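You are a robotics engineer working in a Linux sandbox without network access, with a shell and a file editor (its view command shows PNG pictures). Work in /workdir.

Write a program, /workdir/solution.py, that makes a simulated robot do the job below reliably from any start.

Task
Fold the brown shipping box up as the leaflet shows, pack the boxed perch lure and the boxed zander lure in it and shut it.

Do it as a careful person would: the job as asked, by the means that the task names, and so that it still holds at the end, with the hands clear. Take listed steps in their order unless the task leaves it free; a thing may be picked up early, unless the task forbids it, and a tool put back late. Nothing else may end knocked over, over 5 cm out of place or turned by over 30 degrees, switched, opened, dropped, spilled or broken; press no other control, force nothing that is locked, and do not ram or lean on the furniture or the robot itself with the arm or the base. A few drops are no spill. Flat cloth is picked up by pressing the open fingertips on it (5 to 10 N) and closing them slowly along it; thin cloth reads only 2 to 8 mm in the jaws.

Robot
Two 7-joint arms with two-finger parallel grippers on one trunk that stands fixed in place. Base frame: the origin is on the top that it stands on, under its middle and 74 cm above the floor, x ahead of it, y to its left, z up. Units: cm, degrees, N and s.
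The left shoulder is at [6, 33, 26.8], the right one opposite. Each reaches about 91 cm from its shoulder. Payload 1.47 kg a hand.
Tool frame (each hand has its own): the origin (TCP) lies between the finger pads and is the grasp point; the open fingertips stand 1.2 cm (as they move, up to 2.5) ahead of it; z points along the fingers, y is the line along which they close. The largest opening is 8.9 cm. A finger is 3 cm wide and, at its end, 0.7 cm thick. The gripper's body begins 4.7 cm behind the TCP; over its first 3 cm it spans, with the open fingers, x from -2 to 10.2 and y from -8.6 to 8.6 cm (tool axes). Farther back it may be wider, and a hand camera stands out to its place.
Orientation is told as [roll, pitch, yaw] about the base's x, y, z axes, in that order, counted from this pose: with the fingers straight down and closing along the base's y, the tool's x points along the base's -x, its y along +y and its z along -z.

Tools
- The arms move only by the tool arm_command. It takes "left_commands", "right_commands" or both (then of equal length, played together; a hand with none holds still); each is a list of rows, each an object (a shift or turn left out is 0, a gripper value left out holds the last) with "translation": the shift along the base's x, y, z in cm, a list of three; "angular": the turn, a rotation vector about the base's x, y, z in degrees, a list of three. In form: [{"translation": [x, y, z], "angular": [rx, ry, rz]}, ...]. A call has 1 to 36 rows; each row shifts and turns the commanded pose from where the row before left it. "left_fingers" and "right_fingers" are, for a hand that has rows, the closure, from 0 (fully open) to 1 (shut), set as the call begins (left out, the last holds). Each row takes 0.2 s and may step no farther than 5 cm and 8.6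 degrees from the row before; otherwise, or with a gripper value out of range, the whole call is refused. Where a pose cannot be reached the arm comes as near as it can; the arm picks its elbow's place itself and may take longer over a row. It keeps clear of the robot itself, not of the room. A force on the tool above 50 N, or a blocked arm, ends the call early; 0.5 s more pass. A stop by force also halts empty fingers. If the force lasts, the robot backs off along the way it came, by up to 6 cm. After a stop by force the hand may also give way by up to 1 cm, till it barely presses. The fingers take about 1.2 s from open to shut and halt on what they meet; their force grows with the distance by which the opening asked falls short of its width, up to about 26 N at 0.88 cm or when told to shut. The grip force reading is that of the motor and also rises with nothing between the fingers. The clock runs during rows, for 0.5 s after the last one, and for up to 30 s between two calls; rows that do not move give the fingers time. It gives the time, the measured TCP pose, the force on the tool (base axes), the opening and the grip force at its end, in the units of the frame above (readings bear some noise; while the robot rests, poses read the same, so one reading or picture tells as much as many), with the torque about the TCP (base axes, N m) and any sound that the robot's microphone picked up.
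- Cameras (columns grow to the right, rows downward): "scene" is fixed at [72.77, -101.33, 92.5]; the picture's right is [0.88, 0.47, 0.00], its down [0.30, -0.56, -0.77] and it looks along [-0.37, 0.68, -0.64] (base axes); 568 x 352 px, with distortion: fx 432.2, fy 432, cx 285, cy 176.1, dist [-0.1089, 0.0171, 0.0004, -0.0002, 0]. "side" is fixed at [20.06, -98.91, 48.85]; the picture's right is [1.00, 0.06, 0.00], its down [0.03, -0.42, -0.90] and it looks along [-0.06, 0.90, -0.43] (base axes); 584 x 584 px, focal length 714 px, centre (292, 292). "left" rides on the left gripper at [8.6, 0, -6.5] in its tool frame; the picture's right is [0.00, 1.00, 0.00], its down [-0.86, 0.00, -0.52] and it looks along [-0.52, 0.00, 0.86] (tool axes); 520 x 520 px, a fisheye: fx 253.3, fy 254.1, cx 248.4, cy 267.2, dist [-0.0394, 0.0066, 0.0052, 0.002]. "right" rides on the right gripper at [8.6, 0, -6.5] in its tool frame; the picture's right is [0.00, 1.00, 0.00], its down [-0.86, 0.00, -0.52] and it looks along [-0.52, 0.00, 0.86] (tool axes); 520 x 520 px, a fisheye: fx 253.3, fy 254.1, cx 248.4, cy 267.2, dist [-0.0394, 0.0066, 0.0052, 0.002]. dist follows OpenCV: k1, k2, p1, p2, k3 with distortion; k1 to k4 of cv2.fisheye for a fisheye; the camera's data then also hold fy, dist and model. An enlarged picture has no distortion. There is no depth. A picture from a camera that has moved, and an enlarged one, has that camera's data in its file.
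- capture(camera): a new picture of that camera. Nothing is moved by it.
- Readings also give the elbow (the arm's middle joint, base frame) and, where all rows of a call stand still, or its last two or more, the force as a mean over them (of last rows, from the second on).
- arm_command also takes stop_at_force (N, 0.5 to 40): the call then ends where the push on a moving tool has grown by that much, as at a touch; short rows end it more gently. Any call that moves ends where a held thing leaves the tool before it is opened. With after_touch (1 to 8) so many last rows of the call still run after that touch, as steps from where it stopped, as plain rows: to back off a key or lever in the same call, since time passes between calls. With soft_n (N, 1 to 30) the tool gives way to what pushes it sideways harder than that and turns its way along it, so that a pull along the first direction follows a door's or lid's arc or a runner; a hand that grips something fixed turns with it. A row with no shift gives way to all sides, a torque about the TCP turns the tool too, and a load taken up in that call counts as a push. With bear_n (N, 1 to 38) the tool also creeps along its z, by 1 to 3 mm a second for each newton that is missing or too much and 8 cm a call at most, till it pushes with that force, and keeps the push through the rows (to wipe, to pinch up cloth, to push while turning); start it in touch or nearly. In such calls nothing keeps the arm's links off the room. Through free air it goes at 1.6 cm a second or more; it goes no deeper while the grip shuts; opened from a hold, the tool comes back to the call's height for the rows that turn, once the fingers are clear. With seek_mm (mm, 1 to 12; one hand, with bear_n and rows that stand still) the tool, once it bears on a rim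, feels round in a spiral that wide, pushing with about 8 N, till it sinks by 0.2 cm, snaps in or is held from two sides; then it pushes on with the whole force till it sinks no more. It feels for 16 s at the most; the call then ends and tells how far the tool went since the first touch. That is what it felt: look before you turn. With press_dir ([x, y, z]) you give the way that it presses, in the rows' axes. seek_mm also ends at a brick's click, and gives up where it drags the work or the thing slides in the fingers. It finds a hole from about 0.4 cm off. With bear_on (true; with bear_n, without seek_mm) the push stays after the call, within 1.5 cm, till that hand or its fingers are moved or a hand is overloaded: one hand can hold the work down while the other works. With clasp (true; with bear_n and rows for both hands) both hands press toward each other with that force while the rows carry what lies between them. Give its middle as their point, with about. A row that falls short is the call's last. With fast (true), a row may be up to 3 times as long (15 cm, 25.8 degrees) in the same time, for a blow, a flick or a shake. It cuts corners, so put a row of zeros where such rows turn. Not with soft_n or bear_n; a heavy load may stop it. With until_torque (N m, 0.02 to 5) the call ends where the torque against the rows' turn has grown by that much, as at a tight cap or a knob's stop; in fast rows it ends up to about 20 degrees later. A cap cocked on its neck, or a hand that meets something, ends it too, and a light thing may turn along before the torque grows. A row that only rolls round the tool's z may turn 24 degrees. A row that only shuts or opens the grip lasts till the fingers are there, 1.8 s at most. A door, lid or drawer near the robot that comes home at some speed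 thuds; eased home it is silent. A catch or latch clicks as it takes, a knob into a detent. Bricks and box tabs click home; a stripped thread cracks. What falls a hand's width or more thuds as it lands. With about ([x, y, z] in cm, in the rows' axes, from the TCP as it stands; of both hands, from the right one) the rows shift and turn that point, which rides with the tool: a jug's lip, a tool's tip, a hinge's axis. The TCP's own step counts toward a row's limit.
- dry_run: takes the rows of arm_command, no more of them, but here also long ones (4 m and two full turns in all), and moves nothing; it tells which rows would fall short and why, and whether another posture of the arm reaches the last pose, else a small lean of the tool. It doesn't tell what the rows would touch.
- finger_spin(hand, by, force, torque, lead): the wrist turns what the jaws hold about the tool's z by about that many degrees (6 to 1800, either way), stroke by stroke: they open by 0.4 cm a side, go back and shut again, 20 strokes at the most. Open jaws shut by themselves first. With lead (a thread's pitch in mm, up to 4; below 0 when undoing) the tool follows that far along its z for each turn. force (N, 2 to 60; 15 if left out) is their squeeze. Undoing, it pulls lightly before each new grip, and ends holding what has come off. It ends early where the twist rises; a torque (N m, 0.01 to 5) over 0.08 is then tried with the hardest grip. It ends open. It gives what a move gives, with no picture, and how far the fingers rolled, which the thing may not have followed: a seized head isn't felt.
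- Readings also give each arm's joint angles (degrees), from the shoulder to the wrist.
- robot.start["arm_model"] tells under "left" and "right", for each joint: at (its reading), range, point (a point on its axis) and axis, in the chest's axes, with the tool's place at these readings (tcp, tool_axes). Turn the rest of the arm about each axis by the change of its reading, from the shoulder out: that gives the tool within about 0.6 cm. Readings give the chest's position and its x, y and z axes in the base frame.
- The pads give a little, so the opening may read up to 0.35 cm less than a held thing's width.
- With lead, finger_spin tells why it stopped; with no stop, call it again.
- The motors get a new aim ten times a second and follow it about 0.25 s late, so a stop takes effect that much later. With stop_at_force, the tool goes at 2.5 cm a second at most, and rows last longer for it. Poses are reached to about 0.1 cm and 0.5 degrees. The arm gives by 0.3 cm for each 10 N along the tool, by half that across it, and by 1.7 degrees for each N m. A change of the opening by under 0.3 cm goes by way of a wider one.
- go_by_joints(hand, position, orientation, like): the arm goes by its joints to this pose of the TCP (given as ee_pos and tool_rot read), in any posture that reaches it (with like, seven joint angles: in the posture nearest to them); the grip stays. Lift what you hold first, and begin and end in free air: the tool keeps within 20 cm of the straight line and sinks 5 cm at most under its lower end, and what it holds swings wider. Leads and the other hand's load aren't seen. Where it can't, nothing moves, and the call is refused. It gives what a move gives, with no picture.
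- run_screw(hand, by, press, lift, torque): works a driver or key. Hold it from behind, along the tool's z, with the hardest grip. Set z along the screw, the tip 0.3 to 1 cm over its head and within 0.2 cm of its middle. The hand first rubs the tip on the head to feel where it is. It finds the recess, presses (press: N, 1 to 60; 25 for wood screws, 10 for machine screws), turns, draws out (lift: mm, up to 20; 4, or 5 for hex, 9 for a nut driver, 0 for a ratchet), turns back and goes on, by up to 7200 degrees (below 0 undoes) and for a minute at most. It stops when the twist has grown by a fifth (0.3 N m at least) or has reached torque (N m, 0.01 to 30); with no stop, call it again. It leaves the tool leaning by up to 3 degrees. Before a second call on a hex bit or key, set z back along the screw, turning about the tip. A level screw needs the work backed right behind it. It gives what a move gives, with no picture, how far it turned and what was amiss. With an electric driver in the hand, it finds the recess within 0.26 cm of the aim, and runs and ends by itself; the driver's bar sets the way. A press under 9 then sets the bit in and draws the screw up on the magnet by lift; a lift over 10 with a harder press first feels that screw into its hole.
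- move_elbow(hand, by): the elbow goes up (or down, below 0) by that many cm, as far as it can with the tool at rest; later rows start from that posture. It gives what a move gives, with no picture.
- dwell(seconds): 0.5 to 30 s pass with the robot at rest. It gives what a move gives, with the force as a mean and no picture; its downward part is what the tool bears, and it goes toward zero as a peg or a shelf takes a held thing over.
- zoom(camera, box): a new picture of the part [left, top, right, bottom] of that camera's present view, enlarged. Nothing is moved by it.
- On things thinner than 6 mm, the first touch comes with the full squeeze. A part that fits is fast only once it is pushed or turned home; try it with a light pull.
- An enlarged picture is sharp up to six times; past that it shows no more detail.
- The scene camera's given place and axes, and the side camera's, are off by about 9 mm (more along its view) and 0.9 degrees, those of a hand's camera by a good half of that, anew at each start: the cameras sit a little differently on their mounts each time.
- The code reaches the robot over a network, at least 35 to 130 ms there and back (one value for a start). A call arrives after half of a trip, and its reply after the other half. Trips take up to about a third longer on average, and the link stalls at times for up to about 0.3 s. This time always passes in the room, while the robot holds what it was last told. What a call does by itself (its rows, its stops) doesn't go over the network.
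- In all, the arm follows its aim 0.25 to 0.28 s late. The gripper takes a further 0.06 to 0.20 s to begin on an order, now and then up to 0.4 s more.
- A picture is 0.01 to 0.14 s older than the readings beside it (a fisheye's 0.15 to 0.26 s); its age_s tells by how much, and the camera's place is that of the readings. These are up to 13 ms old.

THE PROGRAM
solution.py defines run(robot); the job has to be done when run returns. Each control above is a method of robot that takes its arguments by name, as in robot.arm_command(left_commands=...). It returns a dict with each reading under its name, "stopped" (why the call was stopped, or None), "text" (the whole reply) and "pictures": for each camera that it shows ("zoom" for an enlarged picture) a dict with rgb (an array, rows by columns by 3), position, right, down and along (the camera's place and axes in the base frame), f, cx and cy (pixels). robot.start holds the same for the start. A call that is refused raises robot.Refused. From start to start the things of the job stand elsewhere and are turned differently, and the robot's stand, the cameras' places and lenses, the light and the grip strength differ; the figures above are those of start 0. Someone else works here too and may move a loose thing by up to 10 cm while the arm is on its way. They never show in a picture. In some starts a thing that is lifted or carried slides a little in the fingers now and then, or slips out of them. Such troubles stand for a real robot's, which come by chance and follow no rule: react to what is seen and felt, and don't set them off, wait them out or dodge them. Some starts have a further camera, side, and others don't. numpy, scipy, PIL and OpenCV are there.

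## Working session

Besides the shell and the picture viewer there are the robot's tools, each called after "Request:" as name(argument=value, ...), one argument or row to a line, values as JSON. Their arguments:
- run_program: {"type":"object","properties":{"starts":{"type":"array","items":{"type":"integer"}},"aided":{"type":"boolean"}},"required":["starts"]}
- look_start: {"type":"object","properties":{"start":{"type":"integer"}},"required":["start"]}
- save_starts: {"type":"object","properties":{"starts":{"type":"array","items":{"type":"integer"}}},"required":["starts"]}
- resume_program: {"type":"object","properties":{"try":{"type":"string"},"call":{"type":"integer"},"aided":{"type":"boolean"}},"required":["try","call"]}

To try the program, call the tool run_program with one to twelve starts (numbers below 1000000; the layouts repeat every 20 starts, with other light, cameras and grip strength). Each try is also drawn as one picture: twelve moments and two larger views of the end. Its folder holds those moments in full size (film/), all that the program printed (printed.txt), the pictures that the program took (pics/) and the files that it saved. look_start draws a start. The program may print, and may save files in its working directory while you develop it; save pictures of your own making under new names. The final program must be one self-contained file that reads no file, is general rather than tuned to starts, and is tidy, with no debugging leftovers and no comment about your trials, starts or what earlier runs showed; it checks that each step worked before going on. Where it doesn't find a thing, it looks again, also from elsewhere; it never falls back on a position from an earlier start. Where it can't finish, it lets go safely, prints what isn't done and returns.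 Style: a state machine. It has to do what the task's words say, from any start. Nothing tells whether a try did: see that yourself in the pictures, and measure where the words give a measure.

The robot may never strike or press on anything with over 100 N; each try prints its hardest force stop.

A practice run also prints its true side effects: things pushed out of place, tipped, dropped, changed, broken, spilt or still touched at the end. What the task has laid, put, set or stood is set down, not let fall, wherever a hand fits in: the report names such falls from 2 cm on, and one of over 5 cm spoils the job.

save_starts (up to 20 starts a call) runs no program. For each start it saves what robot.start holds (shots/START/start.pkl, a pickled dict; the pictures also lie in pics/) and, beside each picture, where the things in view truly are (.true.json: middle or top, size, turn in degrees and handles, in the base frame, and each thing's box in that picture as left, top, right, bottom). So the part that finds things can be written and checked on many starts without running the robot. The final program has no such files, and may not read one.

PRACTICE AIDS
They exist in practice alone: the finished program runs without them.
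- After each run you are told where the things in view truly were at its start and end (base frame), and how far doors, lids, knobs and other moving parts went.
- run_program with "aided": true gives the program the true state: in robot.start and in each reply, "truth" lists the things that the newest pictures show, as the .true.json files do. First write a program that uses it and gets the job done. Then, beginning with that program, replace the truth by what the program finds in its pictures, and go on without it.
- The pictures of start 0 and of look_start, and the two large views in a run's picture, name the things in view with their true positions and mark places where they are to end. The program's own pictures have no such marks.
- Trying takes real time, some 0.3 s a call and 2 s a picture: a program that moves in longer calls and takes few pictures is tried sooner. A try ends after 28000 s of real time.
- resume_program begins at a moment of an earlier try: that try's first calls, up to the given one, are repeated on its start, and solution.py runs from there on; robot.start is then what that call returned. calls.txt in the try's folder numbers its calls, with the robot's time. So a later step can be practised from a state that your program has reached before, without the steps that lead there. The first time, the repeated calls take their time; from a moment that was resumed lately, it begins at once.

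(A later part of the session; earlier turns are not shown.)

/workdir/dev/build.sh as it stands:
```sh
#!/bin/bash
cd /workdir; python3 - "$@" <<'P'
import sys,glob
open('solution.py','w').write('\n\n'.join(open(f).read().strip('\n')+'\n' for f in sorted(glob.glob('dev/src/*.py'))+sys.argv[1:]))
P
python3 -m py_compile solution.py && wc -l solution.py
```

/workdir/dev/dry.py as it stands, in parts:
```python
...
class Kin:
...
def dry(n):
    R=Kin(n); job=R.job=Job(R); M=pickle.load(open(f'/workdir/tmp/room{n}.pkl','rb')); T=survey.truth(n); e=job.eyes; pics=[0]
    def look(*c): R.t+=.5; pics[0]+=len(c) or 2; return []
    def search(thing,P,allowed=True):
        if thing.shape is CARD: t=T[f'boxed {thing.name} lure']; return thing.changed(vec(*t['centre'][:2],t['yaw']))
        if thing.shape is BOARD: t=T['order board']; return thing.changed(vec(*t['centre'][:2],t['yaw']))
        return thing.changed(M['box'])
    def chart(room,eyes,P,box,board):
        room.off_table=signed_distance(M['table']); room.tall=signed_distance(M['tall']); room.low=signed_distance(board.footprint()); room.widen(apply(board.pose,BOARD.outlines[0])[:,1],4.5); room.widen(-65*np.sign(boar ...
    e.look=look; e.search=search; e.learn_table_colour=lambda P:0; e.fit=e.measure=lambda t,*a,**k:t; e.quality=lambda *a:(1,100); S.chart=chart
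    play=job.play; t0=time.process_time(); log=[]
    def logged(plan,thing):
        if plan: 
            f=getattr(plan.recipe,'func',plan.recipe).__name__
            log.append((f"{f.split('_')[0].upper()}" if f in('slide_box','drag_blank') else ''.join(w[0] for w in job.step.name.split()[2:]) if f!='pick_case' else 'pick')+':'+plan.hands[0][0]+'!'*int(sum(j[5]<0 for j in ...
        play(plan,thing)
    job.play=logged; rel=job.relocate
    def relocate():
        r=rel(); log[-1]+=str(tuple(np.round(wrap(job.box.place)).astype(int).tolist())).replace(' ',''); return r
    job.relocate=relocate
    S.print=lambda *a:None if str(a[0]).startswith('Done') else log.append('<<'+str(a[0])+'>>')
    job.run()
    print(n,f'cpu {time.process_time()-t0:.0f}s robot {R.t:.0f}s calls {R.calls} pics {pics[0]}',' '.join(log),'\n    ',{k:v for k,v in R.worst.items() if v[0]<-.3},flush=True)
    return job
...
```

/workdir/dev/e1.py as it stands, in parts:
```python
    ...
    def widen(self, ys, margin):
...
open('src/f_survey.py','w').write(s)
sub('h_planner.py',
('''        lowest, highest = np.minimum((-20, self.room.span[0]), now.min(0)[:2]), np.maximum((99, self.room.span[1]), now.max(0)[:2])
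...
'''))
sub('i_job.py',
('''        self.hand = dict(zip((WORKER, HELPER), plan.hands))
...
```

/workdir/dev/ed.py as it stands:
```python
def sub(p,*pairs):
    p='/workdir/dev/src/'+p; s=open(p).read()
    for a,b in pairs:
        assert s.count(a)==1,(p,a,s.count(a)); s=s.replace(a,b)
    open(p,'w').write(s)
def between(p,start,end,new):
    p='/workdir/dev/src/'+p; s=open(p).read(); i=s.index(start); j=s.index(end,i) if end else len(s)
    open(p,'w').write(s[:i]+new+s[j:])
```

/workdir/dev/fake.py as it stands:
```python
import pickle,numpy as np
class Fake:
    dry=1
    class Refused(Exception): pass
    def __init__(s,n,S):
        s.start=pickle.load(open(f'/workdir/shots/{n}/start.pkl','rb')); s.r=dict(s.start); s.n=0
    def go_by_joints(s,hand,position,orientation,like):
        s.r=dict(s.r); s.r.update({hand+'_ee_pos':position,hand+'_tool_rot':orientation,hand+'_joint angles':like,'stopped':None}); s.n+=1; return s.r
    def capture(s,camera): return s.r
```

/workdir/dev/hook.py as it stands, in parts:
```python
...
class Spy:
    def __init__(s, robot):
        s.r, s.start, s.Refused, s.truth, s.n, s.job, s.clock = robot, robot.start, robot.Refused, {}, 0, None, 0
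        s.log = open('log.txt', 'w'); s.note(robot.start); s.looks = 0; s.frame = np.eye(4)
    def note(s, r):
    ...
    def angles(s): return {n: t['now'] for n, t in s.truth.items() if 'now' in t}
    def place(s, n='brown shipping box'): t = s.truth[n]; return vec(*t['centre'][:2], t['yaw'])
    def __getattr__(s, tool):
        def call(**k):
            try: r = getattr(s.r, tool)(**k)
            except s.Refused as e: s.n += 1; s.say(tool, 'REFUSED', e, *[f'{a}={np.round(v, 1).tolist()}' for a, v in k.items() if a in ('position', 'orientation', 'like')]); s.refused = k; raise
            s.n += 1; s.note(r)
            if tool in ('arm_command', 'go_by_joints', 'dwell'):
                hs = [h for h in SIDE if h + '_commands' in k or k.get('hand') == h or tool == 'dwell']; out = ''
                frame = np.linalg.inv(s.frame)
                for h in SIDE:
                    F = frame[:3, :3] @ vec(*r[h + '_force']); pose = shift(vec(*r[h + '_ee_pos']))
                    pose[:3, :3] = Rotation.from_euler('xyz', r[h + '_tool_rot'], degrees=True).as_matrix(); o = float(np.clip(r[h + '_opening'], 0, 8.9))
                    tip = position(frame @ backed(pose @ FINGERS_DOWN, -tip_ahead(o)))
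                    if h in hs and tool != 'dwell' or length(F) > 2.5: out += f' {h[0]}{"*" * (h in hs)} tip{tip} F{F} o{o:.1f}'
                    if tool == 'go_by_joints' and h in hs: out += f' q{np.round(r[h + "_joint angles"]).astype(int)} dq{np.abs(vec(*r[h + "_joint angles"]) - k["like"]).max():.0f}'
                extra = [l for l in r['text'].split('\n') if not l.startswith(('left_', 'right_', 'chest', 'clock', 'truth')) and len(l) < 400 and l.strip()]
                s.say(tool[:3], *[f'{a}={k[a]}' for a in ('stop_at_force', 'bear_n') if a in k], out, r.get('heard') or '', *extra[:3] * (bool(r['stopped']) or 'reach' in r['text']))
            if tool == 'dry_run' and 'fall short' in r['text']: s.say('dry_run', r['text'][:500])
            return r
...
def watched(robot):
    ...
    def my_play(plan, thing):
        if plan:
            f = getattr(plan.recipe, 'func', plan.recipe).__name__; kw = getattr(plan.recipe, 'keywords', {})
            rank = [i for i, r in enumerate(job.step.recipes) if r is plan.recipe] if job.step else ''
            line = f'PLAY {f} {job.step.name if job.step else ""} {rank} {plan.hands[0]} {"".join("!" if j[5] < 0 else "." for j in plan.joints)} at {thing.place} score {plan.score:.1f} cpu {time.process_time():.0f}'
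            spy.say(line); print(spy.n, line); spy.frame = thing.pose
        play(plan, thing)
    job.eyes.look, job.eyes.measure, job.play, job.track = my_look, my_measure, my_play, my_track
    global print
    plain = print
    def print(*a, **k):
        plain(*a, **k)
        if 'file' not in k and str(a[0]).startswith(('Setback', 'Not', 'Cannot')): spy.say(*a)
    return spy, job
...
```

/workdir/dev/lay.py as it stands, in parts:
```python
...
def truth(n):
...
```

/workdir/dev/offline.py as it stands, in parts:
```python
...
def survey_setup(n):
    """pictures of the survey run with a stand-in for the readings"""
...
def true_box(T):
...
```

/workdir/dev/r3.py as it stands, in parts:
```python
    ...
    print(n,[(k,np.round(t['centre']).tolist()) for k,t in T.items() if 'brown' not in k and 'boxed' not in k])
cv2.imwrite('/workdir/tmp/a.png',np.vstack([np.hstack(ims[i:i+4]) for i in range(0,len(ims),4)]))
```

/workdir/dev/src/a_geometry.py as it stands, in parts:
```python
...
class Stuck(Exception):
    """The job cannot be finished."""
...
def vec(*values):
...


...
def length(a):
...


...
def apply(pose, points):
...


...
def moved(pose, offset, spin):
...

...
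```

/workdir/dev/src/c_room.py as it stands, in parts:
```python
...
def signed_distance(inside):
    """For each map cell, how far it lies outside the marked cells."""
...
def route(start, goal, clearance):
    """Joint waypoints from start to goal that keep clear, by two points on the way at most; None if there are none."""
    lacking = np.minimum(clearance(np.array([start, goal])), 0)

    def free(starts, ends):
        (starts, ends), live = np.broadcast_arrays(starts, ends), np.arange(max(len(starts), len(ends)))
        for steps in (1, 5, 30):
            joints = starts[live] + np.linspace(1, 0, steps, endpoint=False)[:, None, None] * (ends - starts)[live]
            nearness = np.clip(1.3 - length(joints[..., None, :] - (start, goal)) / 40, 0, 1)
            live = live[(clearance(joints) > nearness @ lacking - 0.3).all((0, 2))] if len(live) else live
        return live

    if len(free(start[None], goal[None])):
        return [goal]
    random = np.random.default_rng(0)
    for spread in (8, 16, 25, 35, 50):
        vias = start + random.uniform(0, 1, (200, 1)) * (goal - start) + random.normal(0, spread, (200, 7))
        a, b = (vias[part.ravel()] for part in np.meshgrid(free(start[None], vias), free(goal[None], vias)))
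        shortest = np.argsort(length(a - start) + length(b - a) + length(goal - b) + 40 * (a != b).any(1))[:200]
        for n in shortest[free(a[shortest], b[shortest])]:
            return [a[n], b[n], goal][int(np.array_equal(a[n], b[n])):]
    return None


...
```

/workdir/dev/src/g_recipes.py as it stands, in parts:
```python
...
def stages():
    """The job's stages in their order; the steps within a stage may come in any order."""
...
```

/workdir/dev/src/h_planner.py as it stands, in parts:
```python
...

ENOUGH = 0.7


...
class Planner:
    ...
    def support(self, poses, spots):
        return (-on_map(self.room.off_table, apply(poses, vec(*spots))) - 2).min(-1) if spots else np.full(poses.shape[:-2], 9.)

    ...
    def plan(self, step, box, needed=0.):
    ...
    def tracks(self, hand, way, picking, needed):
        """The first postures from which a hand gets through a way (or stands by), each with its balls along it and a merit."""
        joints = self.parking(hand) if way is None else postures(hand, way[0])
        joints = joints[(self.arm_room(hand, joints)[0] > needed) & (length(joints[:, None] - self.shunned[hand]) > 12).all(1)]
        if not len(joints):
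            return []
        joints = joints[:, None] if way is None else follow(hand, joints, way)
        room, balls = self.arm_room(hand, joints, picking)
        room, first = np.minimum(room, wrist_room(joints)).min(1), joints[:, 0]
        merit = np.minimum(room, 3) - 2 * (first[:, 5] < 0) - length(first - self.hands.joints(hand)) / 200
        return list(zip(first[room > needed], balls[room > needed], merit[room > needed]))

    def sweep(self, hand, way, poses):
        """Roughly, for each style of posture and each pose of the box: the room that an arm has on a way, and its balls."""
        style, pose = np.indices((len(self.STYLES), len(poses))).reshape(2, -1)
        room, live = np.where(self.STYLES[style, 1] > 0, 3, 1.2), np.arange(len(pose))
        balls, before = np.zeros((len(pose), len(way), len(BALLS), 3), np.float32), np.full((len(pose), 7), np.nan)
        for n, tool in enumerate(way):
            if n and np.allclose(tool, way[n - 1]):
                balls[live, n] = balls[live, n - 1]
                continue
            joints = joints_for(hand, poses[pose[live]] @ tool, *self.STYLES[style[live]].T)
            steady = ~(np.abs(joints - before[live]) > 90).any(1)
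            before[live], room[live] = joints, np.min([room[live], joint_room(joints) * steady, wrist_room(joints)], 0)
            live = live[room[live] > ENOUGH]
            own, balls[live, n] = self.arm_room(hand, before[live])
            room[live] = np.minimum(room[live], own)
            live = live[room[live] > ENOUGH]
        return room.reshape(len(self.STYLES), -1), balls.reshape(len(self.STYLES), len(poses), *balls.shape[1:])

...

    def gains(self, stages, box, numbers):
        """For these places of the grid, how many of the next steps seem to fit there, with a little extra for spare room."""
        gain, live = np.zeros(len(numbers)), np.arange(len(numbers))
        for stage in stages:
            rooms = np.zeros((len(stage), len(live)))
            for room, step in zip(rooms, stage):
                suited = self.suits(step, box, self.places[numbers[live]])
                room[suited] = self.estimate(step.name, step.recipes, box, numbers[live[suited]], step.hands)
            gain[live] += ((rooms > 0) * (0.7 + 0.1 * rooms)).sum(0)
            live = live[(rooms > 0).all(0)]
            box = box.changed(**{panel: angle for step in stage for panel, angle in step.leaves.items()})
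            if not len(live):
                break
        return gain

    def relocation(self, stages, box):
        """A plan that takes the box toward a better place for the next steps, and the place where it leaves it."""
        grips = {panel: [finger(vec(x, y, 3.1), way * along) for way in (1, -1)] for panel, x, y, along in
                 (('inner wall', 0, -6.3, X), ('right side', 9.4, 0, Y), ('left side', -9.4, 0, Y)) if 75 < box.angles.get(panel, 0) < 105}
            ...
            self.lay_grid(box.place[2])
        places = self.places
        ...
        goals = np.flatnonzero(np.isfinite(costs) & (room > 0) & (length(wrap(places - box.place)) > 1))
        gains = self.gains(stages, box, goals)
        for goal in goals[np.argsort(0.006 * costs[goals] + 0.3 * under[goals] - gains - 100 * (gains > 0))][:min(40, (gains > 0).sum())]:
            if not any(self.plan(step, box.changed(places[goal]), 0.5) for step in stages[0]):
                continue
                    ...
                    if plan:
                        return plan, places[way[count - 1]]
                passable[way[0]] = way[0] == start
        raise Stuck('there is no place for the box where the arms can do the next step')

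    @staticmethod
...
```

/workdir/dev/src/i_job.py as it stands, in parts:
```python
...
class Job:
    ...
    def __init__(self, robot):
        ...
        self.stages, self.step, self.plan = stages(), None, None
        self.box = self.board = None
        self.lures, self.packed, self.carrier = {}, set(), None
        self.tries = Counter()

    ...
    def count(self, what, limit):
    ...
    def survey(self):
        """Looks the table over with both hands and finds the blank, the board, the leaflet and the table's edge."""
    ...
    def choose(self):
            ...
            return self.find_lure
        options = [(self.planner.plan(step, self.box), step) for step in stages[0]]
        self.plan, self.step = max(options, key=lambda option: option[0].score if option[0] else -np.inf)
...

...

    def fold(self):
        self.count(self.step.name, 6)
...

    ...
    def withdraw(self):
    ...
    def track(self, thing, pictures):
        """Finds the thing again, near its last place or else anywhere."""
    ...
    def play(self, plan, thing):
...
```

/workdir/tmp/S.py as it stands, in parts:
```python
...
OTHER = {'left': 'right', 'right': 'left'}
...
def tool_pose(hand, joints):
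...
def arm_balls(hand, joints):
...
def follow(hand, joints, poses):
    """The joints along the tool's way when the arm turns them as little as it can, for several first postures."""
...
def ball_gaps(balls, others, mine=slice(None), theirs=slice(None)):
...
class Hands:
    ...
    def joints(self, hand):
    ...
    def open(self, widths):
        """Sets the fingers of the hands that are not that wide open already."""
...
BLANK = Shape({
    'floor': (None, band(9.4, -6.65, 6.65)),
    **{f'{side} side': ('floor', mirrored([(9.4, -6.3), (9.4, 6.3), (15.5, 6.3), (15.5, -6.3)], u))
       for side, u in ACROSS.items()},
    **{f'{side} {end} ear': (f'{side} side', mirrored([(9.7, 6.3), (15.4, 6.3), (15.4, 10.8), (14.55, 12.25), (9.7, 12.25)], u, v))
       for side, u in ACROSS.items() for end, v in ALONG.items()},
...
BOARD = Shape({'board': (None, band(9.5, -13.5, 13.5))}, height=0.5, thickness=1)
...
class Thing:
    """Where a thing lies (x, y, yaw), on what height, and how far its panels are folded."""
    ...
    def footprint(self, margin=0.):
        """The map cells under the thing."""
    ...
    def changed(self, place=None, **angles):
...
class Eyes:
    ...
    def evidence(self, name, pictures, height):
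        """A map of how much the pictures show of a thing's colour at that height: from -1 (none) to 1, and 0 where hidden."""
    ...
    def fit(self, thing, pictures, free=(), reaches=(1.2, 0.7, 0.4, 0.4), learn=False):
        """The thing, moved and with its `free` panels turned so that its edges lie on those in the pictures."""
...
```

```bash
cd /workdir/dev; cat > e2.py <<'E'
from ed import *
sub('h_planner.py',
('ENOUGH = 0.7\n','''# The room that a plan leaves, in cm: the least that is reckoned with, what a flipped wrist counts as, and what is liked.
ENOUGH, FLIPPED, ROOMY = 0.7, 1.2, 1.25
'''),
('''        merit = np.minimum(room, 3) - 2 * (first[:, 5] < 0) - length(first - self.hands.joints(hand)) / 200
''','''        room = np.minimum(room, np.where(first[:, 5] > 0, 3, FLIPPED))
        merit = room - (first[:, 5] < 0) - length(first - self.hands.joints(hand)) / 200
'''),
('np.where(self.STYLES[style, 1] > 0, 3, 1.2)','np.where(self.STYLES[style, 1] > 0, 3, FLIPPED)'),
('def gains(self, stages, box, numbers):','def gains(self, stages, box, numbers, needed):'),
('''            gain[live] += ((rooms > 0) * (0.7 + 0.1 * rooms)).sum(0)
            live = live[(rooms > 0).all(0)]
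''','''            gain[live] += ((rooms > needed) * (0.55 + 0.15 * rooms)).sum(0)
            live = live[(rooms > needed).all(0)]
'''),
('''    def relocation(self, stages, box):
        """A plan that takes the box toward a better place for the next steps, and the place where it leaves it."""''',
'''    def relocation(self, stages, box, needed):
        """A plan that takes the box toward a place with room for the next steps, where it leaves it and whether that is the goal."""'''),
('gains = self.gains(stages, box, goals)','gains = self.gains(stages, box, goals, needed + 0.3)'),
('box.changed(places[goal]), 0.5)','box.changed(places[goal]), max(needed, 0.5))'),
('return plan, places[way[count - 1]]','return plan, places[way[count - 1]], count == len(way)'),
("        raise Stuck('there is no place for the box where the arms can do the next step')\n","        return None\n"))
between('i_job.py',"        options = [(self.planner.plan","    def fold(self)",'''        for needed in (0.4 if self.arrived else ROOMY, 0):
            options = [(self.planner.plan(step, self.box, needed), step) for step in stages[0]]
            self.plan, self.step = max(options, key=lambda option: option[0].score if option[0] else -np.inf)
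            if self.plan:
                self.arrived = False
                return self.pick if self.step.lure else self.fold
            relocation = self.planner.relocation(stages, self.box, ROOMY * bool(needed))
            if relocation:
                return partial(self.relocate, *relocation)
        raise Stuck('there is no place for the box where the arms can do the next step')

    def relocate(self, plan, place, last):
        self.count('move the box', 30)
        self.step = None
        self.play(plan, self.box)
        self.box.place, self.arrived = place, last
        self.track(self.box, self.eyes.look())
        return self.choose

''')
sub('i_job.py',("        self.box = self.board = None\n","        self.box, self.board, self.arrived = None, None, False\n"))
sub('../dry.py',("""        room.off_table=signed_distance(M['table']); room.tall=signed_distance(M['tall']); room.low=signed_distance(board.footprint()); room.widen(apply(board.pose,BOARD.outlines[0])[:,1],4.5); room.widen(-65*np.sign(board.place[1]),0)
""","""        for k in ('off_table','tall','low','walls'): setattr(room,k,M[k])
"""),
("""    def relocate():
        r=rel();""","""    def relocate(*a):
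        r=rel(*a);"""))
E
python3 e2.py; cat > v5.py <<'E'
from offline import *
ims=[]
for n in map(int,sys.argv[1:]):
    hands,room,eyes,P=survey_setup(n); T=survey.truth(n); tb=true_box(T)
    box=eyes.search(Thing('box',BLANK),P)
    box=eyes.fit(box,P,learn=True,reaches=(.7,.4,.4,.3))
    board=eyes.search(Thing('box',BOARD),P,~box.footprint(1))
    chart(room,eyes,P,box,board); ev=eyes.evidence('box',P,0)
    pickle.dump(dict(box=box.place,board=board.place,**{k:getattr(room,k) for k in ('off_table','tall','low','walls')}),open(f'/workdir/tmp/room{n}.pkl','wb'))
    im=np.stack([(ev+1)*60+30]*3,-1); im[room.off_table<0,1]+=70; im[room.low<0,0]+=100; im[room.tall<0,2]+=120; im[room.walls<0]*=(1.5,.4,1.5)
    im=cv2.resize(np.clip(im,0,255).astype('u1')[::-1,::-1],None,fx=2,fy=2,interpolation=cv2.INTER_NEAREST); cv2.putText(im,str(n),(5,20),0,.7,(255,255,255),2); ims.append(im)
while len(ims)%4: ims.append(ims[0]*0)
cv2.imwrite('/workdir/tmp/a.png',np.vstack([np.hstack(ims[i:i+4]) for i in range(0,len(ims),4)]))
E
time python3 v5.py $(seq 0 19)
```

```text
real	2m20.029s
user	3m8.657s
sys	0m0.364s
```

View /workdir/tmp/a.png

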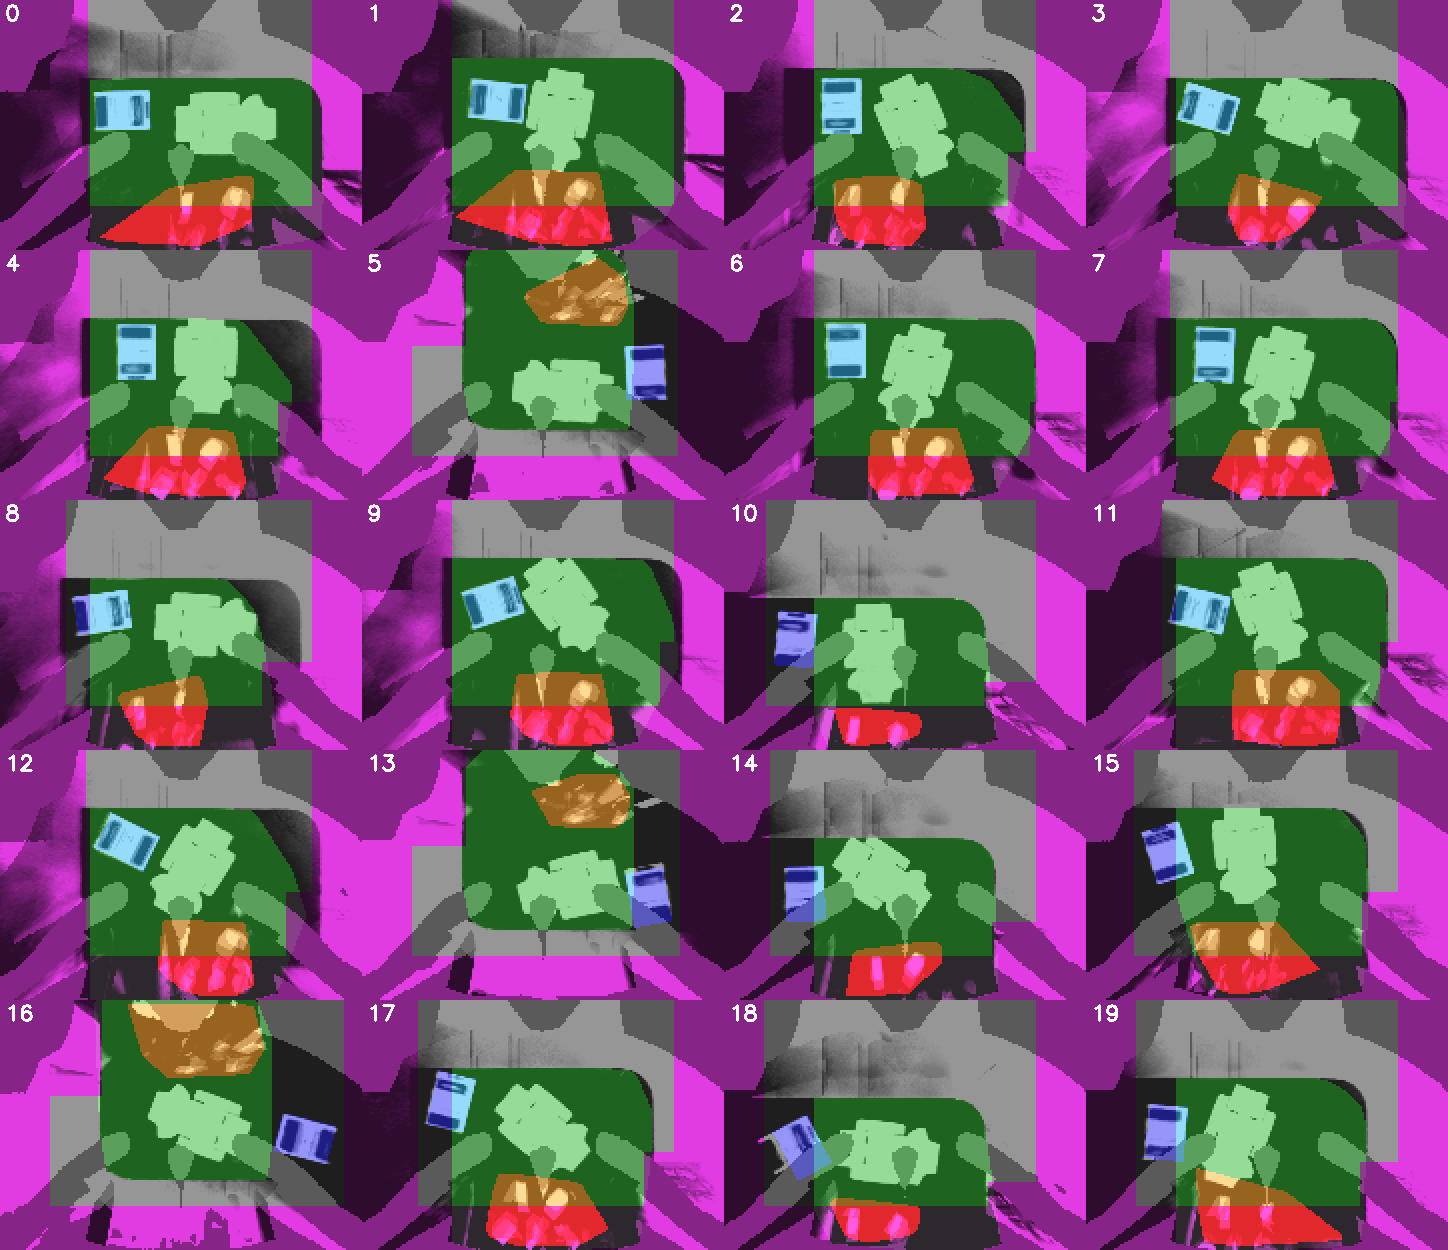

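```bash
cd /workdir/dev; cat > e3.py <<'E'
from ed import *
sub('../hook.py',
("""            try: r = getattr(s.r, tool)(**k)""","""            before = s.last
            try: r = getattr(s.r, tool)(**k)"""),
("""s.looks = 0; s.frame""","""s.last = robot.start; s.looks = 0; s.frame"""),
("""                frame = np.linalg.inv(s.frame)
""","""                frame = np.linalg.inv(s.frame); s.last = r
"""),
("""                    if tool == 'go_by_joints' and h in hs""","""                    if tool == 'arm_command' and h in hs:
                        q0, q1 = vec(*before[h + '_joint angles']), vec(*r[h + '_joint angles']); way = [tool_pose(h, q0)]
                        for row in k[h + '_commands']: way.append(moved(way[-1], vec(*row['translation']), vec(*row.get('angular', [0, 0, 0]))))
                        if r['stopped']: way = [way[0], tool_pose(h, q1)]
                        dev = np.abs(follow(h, q0[None], way[::3] + way[-1:])[0, -1] - q1).max()
                        if dev > 6: out += f' DEV{dev:.0f} q{np.round(q1).astype(int)} mutual{ball_gaps(arm_balls(h, q0), arm_balls(OTHER[h], vec(*r[OTHER[h] + "_joint angles"])), slice(0, 12)).min():.1f}'
                    if tool == 'go_by_joints' and h in hs"""),
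("""*extra[:3] * (bool(r['stopped']) or 'reach' in r['text']))""","""*[e[:150] for e in extra[:4] if 'allow a turn' not in e] * (bool(r['stopped']) and 'as was asked' not in r['stopped'] or 'reach' in r['text']), '(touch)' * ('as was asked' in str(r['stopped'])))"""),
("""    global print
""","""    if spy.clock > 5:
        search = job.eyes.search
        for c in ('left', 'right', 'scene'): job.hands.call('capture', camera=c)
        job.withdraw()
        def my_search(thing, *a): return search(thing.changed(**spy.angles()) if thing.shape is BLANK and job.box is None else thing, *a)
        job.eyes.search = my_search
        job.packed = {n for n in ('perch', 'zander') if f'boxed {n} lure' in spy.truth and length(spy.place(f'boxed {n} lure')[:2] - spy.place()[:2]) < 6}
    global print
"""))
E
python3 e3.py; (python3 dry.py 15 16 > ../tmp/d1.txt 2>&1 &) ; python3 dry.py 0 5; sleep 5; cat ../tmp/d1.txt
```

```text
0 cpu 123s robot 932s calls 331 pics 107 DRAG:l(27,-12,-180) ls:r SLIDE:l(33,-9,110) rs:l rfei:l lfei:r SLIDE:l(30,-12,-70) lbei:l SLIDE:l(30,-9,-60) rbei:r SLIDE:l(33,-12,-170) fw:l f:r lw:r SLIDE:l(33,-15,20) rw:l SLIDE:l(27,-9,-180) bw:r pick:l! pl:l pick:l! zl:l l:r <<The box is folded, packed and shut.>> 
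     {}
5 cpu 84s robot 372s calls 140 pics 45 rs:l! SLIDE:l(18,3,46) SLIDE:l!(30,15,96) ls:r lbei:r SLIDE:l!(30,15,166) lfei:l SLIDE:l!(30,0,146) rfei:l! <<Cannot go on: there is no place for the box where the arms can do the next step.>> <<Not done: fold the right back ear in; fold the front wall; crease the right wing; crease the left wing; crease the flap; raise the back wall; pack the perch lure; pack the zander lure; shut the lid.>> 
     {}
15 cpu 182s robot 795s calls 282 pics 91 rs:l ls:r lfei:r SLIDE:r(42,3,-35) rfei:r lbei:l rbei:l fw:r SLIDE:l(27,-9,-65) rw:r lw:l f:l bw:l pick:l pl:l pick:l zl:l SLIDE:l(36,-12,-5) l:l <<The box is folded, packed and shut.>> 
     {}
```

```bash
cd /workdir/dev; cat ../tmp/d1.txt; ./build.sh dev/hook.py; (python3 dry.py 1 2 3 4 6 7 8 9 > ../tmp/d2.txt 2>&1 &) ; (python3 dry.py 10 11 12 13 14 17 18 19 > ../tmp/d3.txt 2>&1 &)
```

```text
15 cpu 182s robot 795s calls 282 pics 91 rs:l ls:r lfei:r SLIDE:r(42,3,-35) rfei:r lbei:l rbei:l fw:r SLIDE:l(27,-9,-65) rw:r lw:l f:l bw:l pick:l pl:l pick:l zl:l SLIDE:l(36,-12,-5) l:l <<The box is folded, packed and shut.>> 
     {}
1899 solution.py
```

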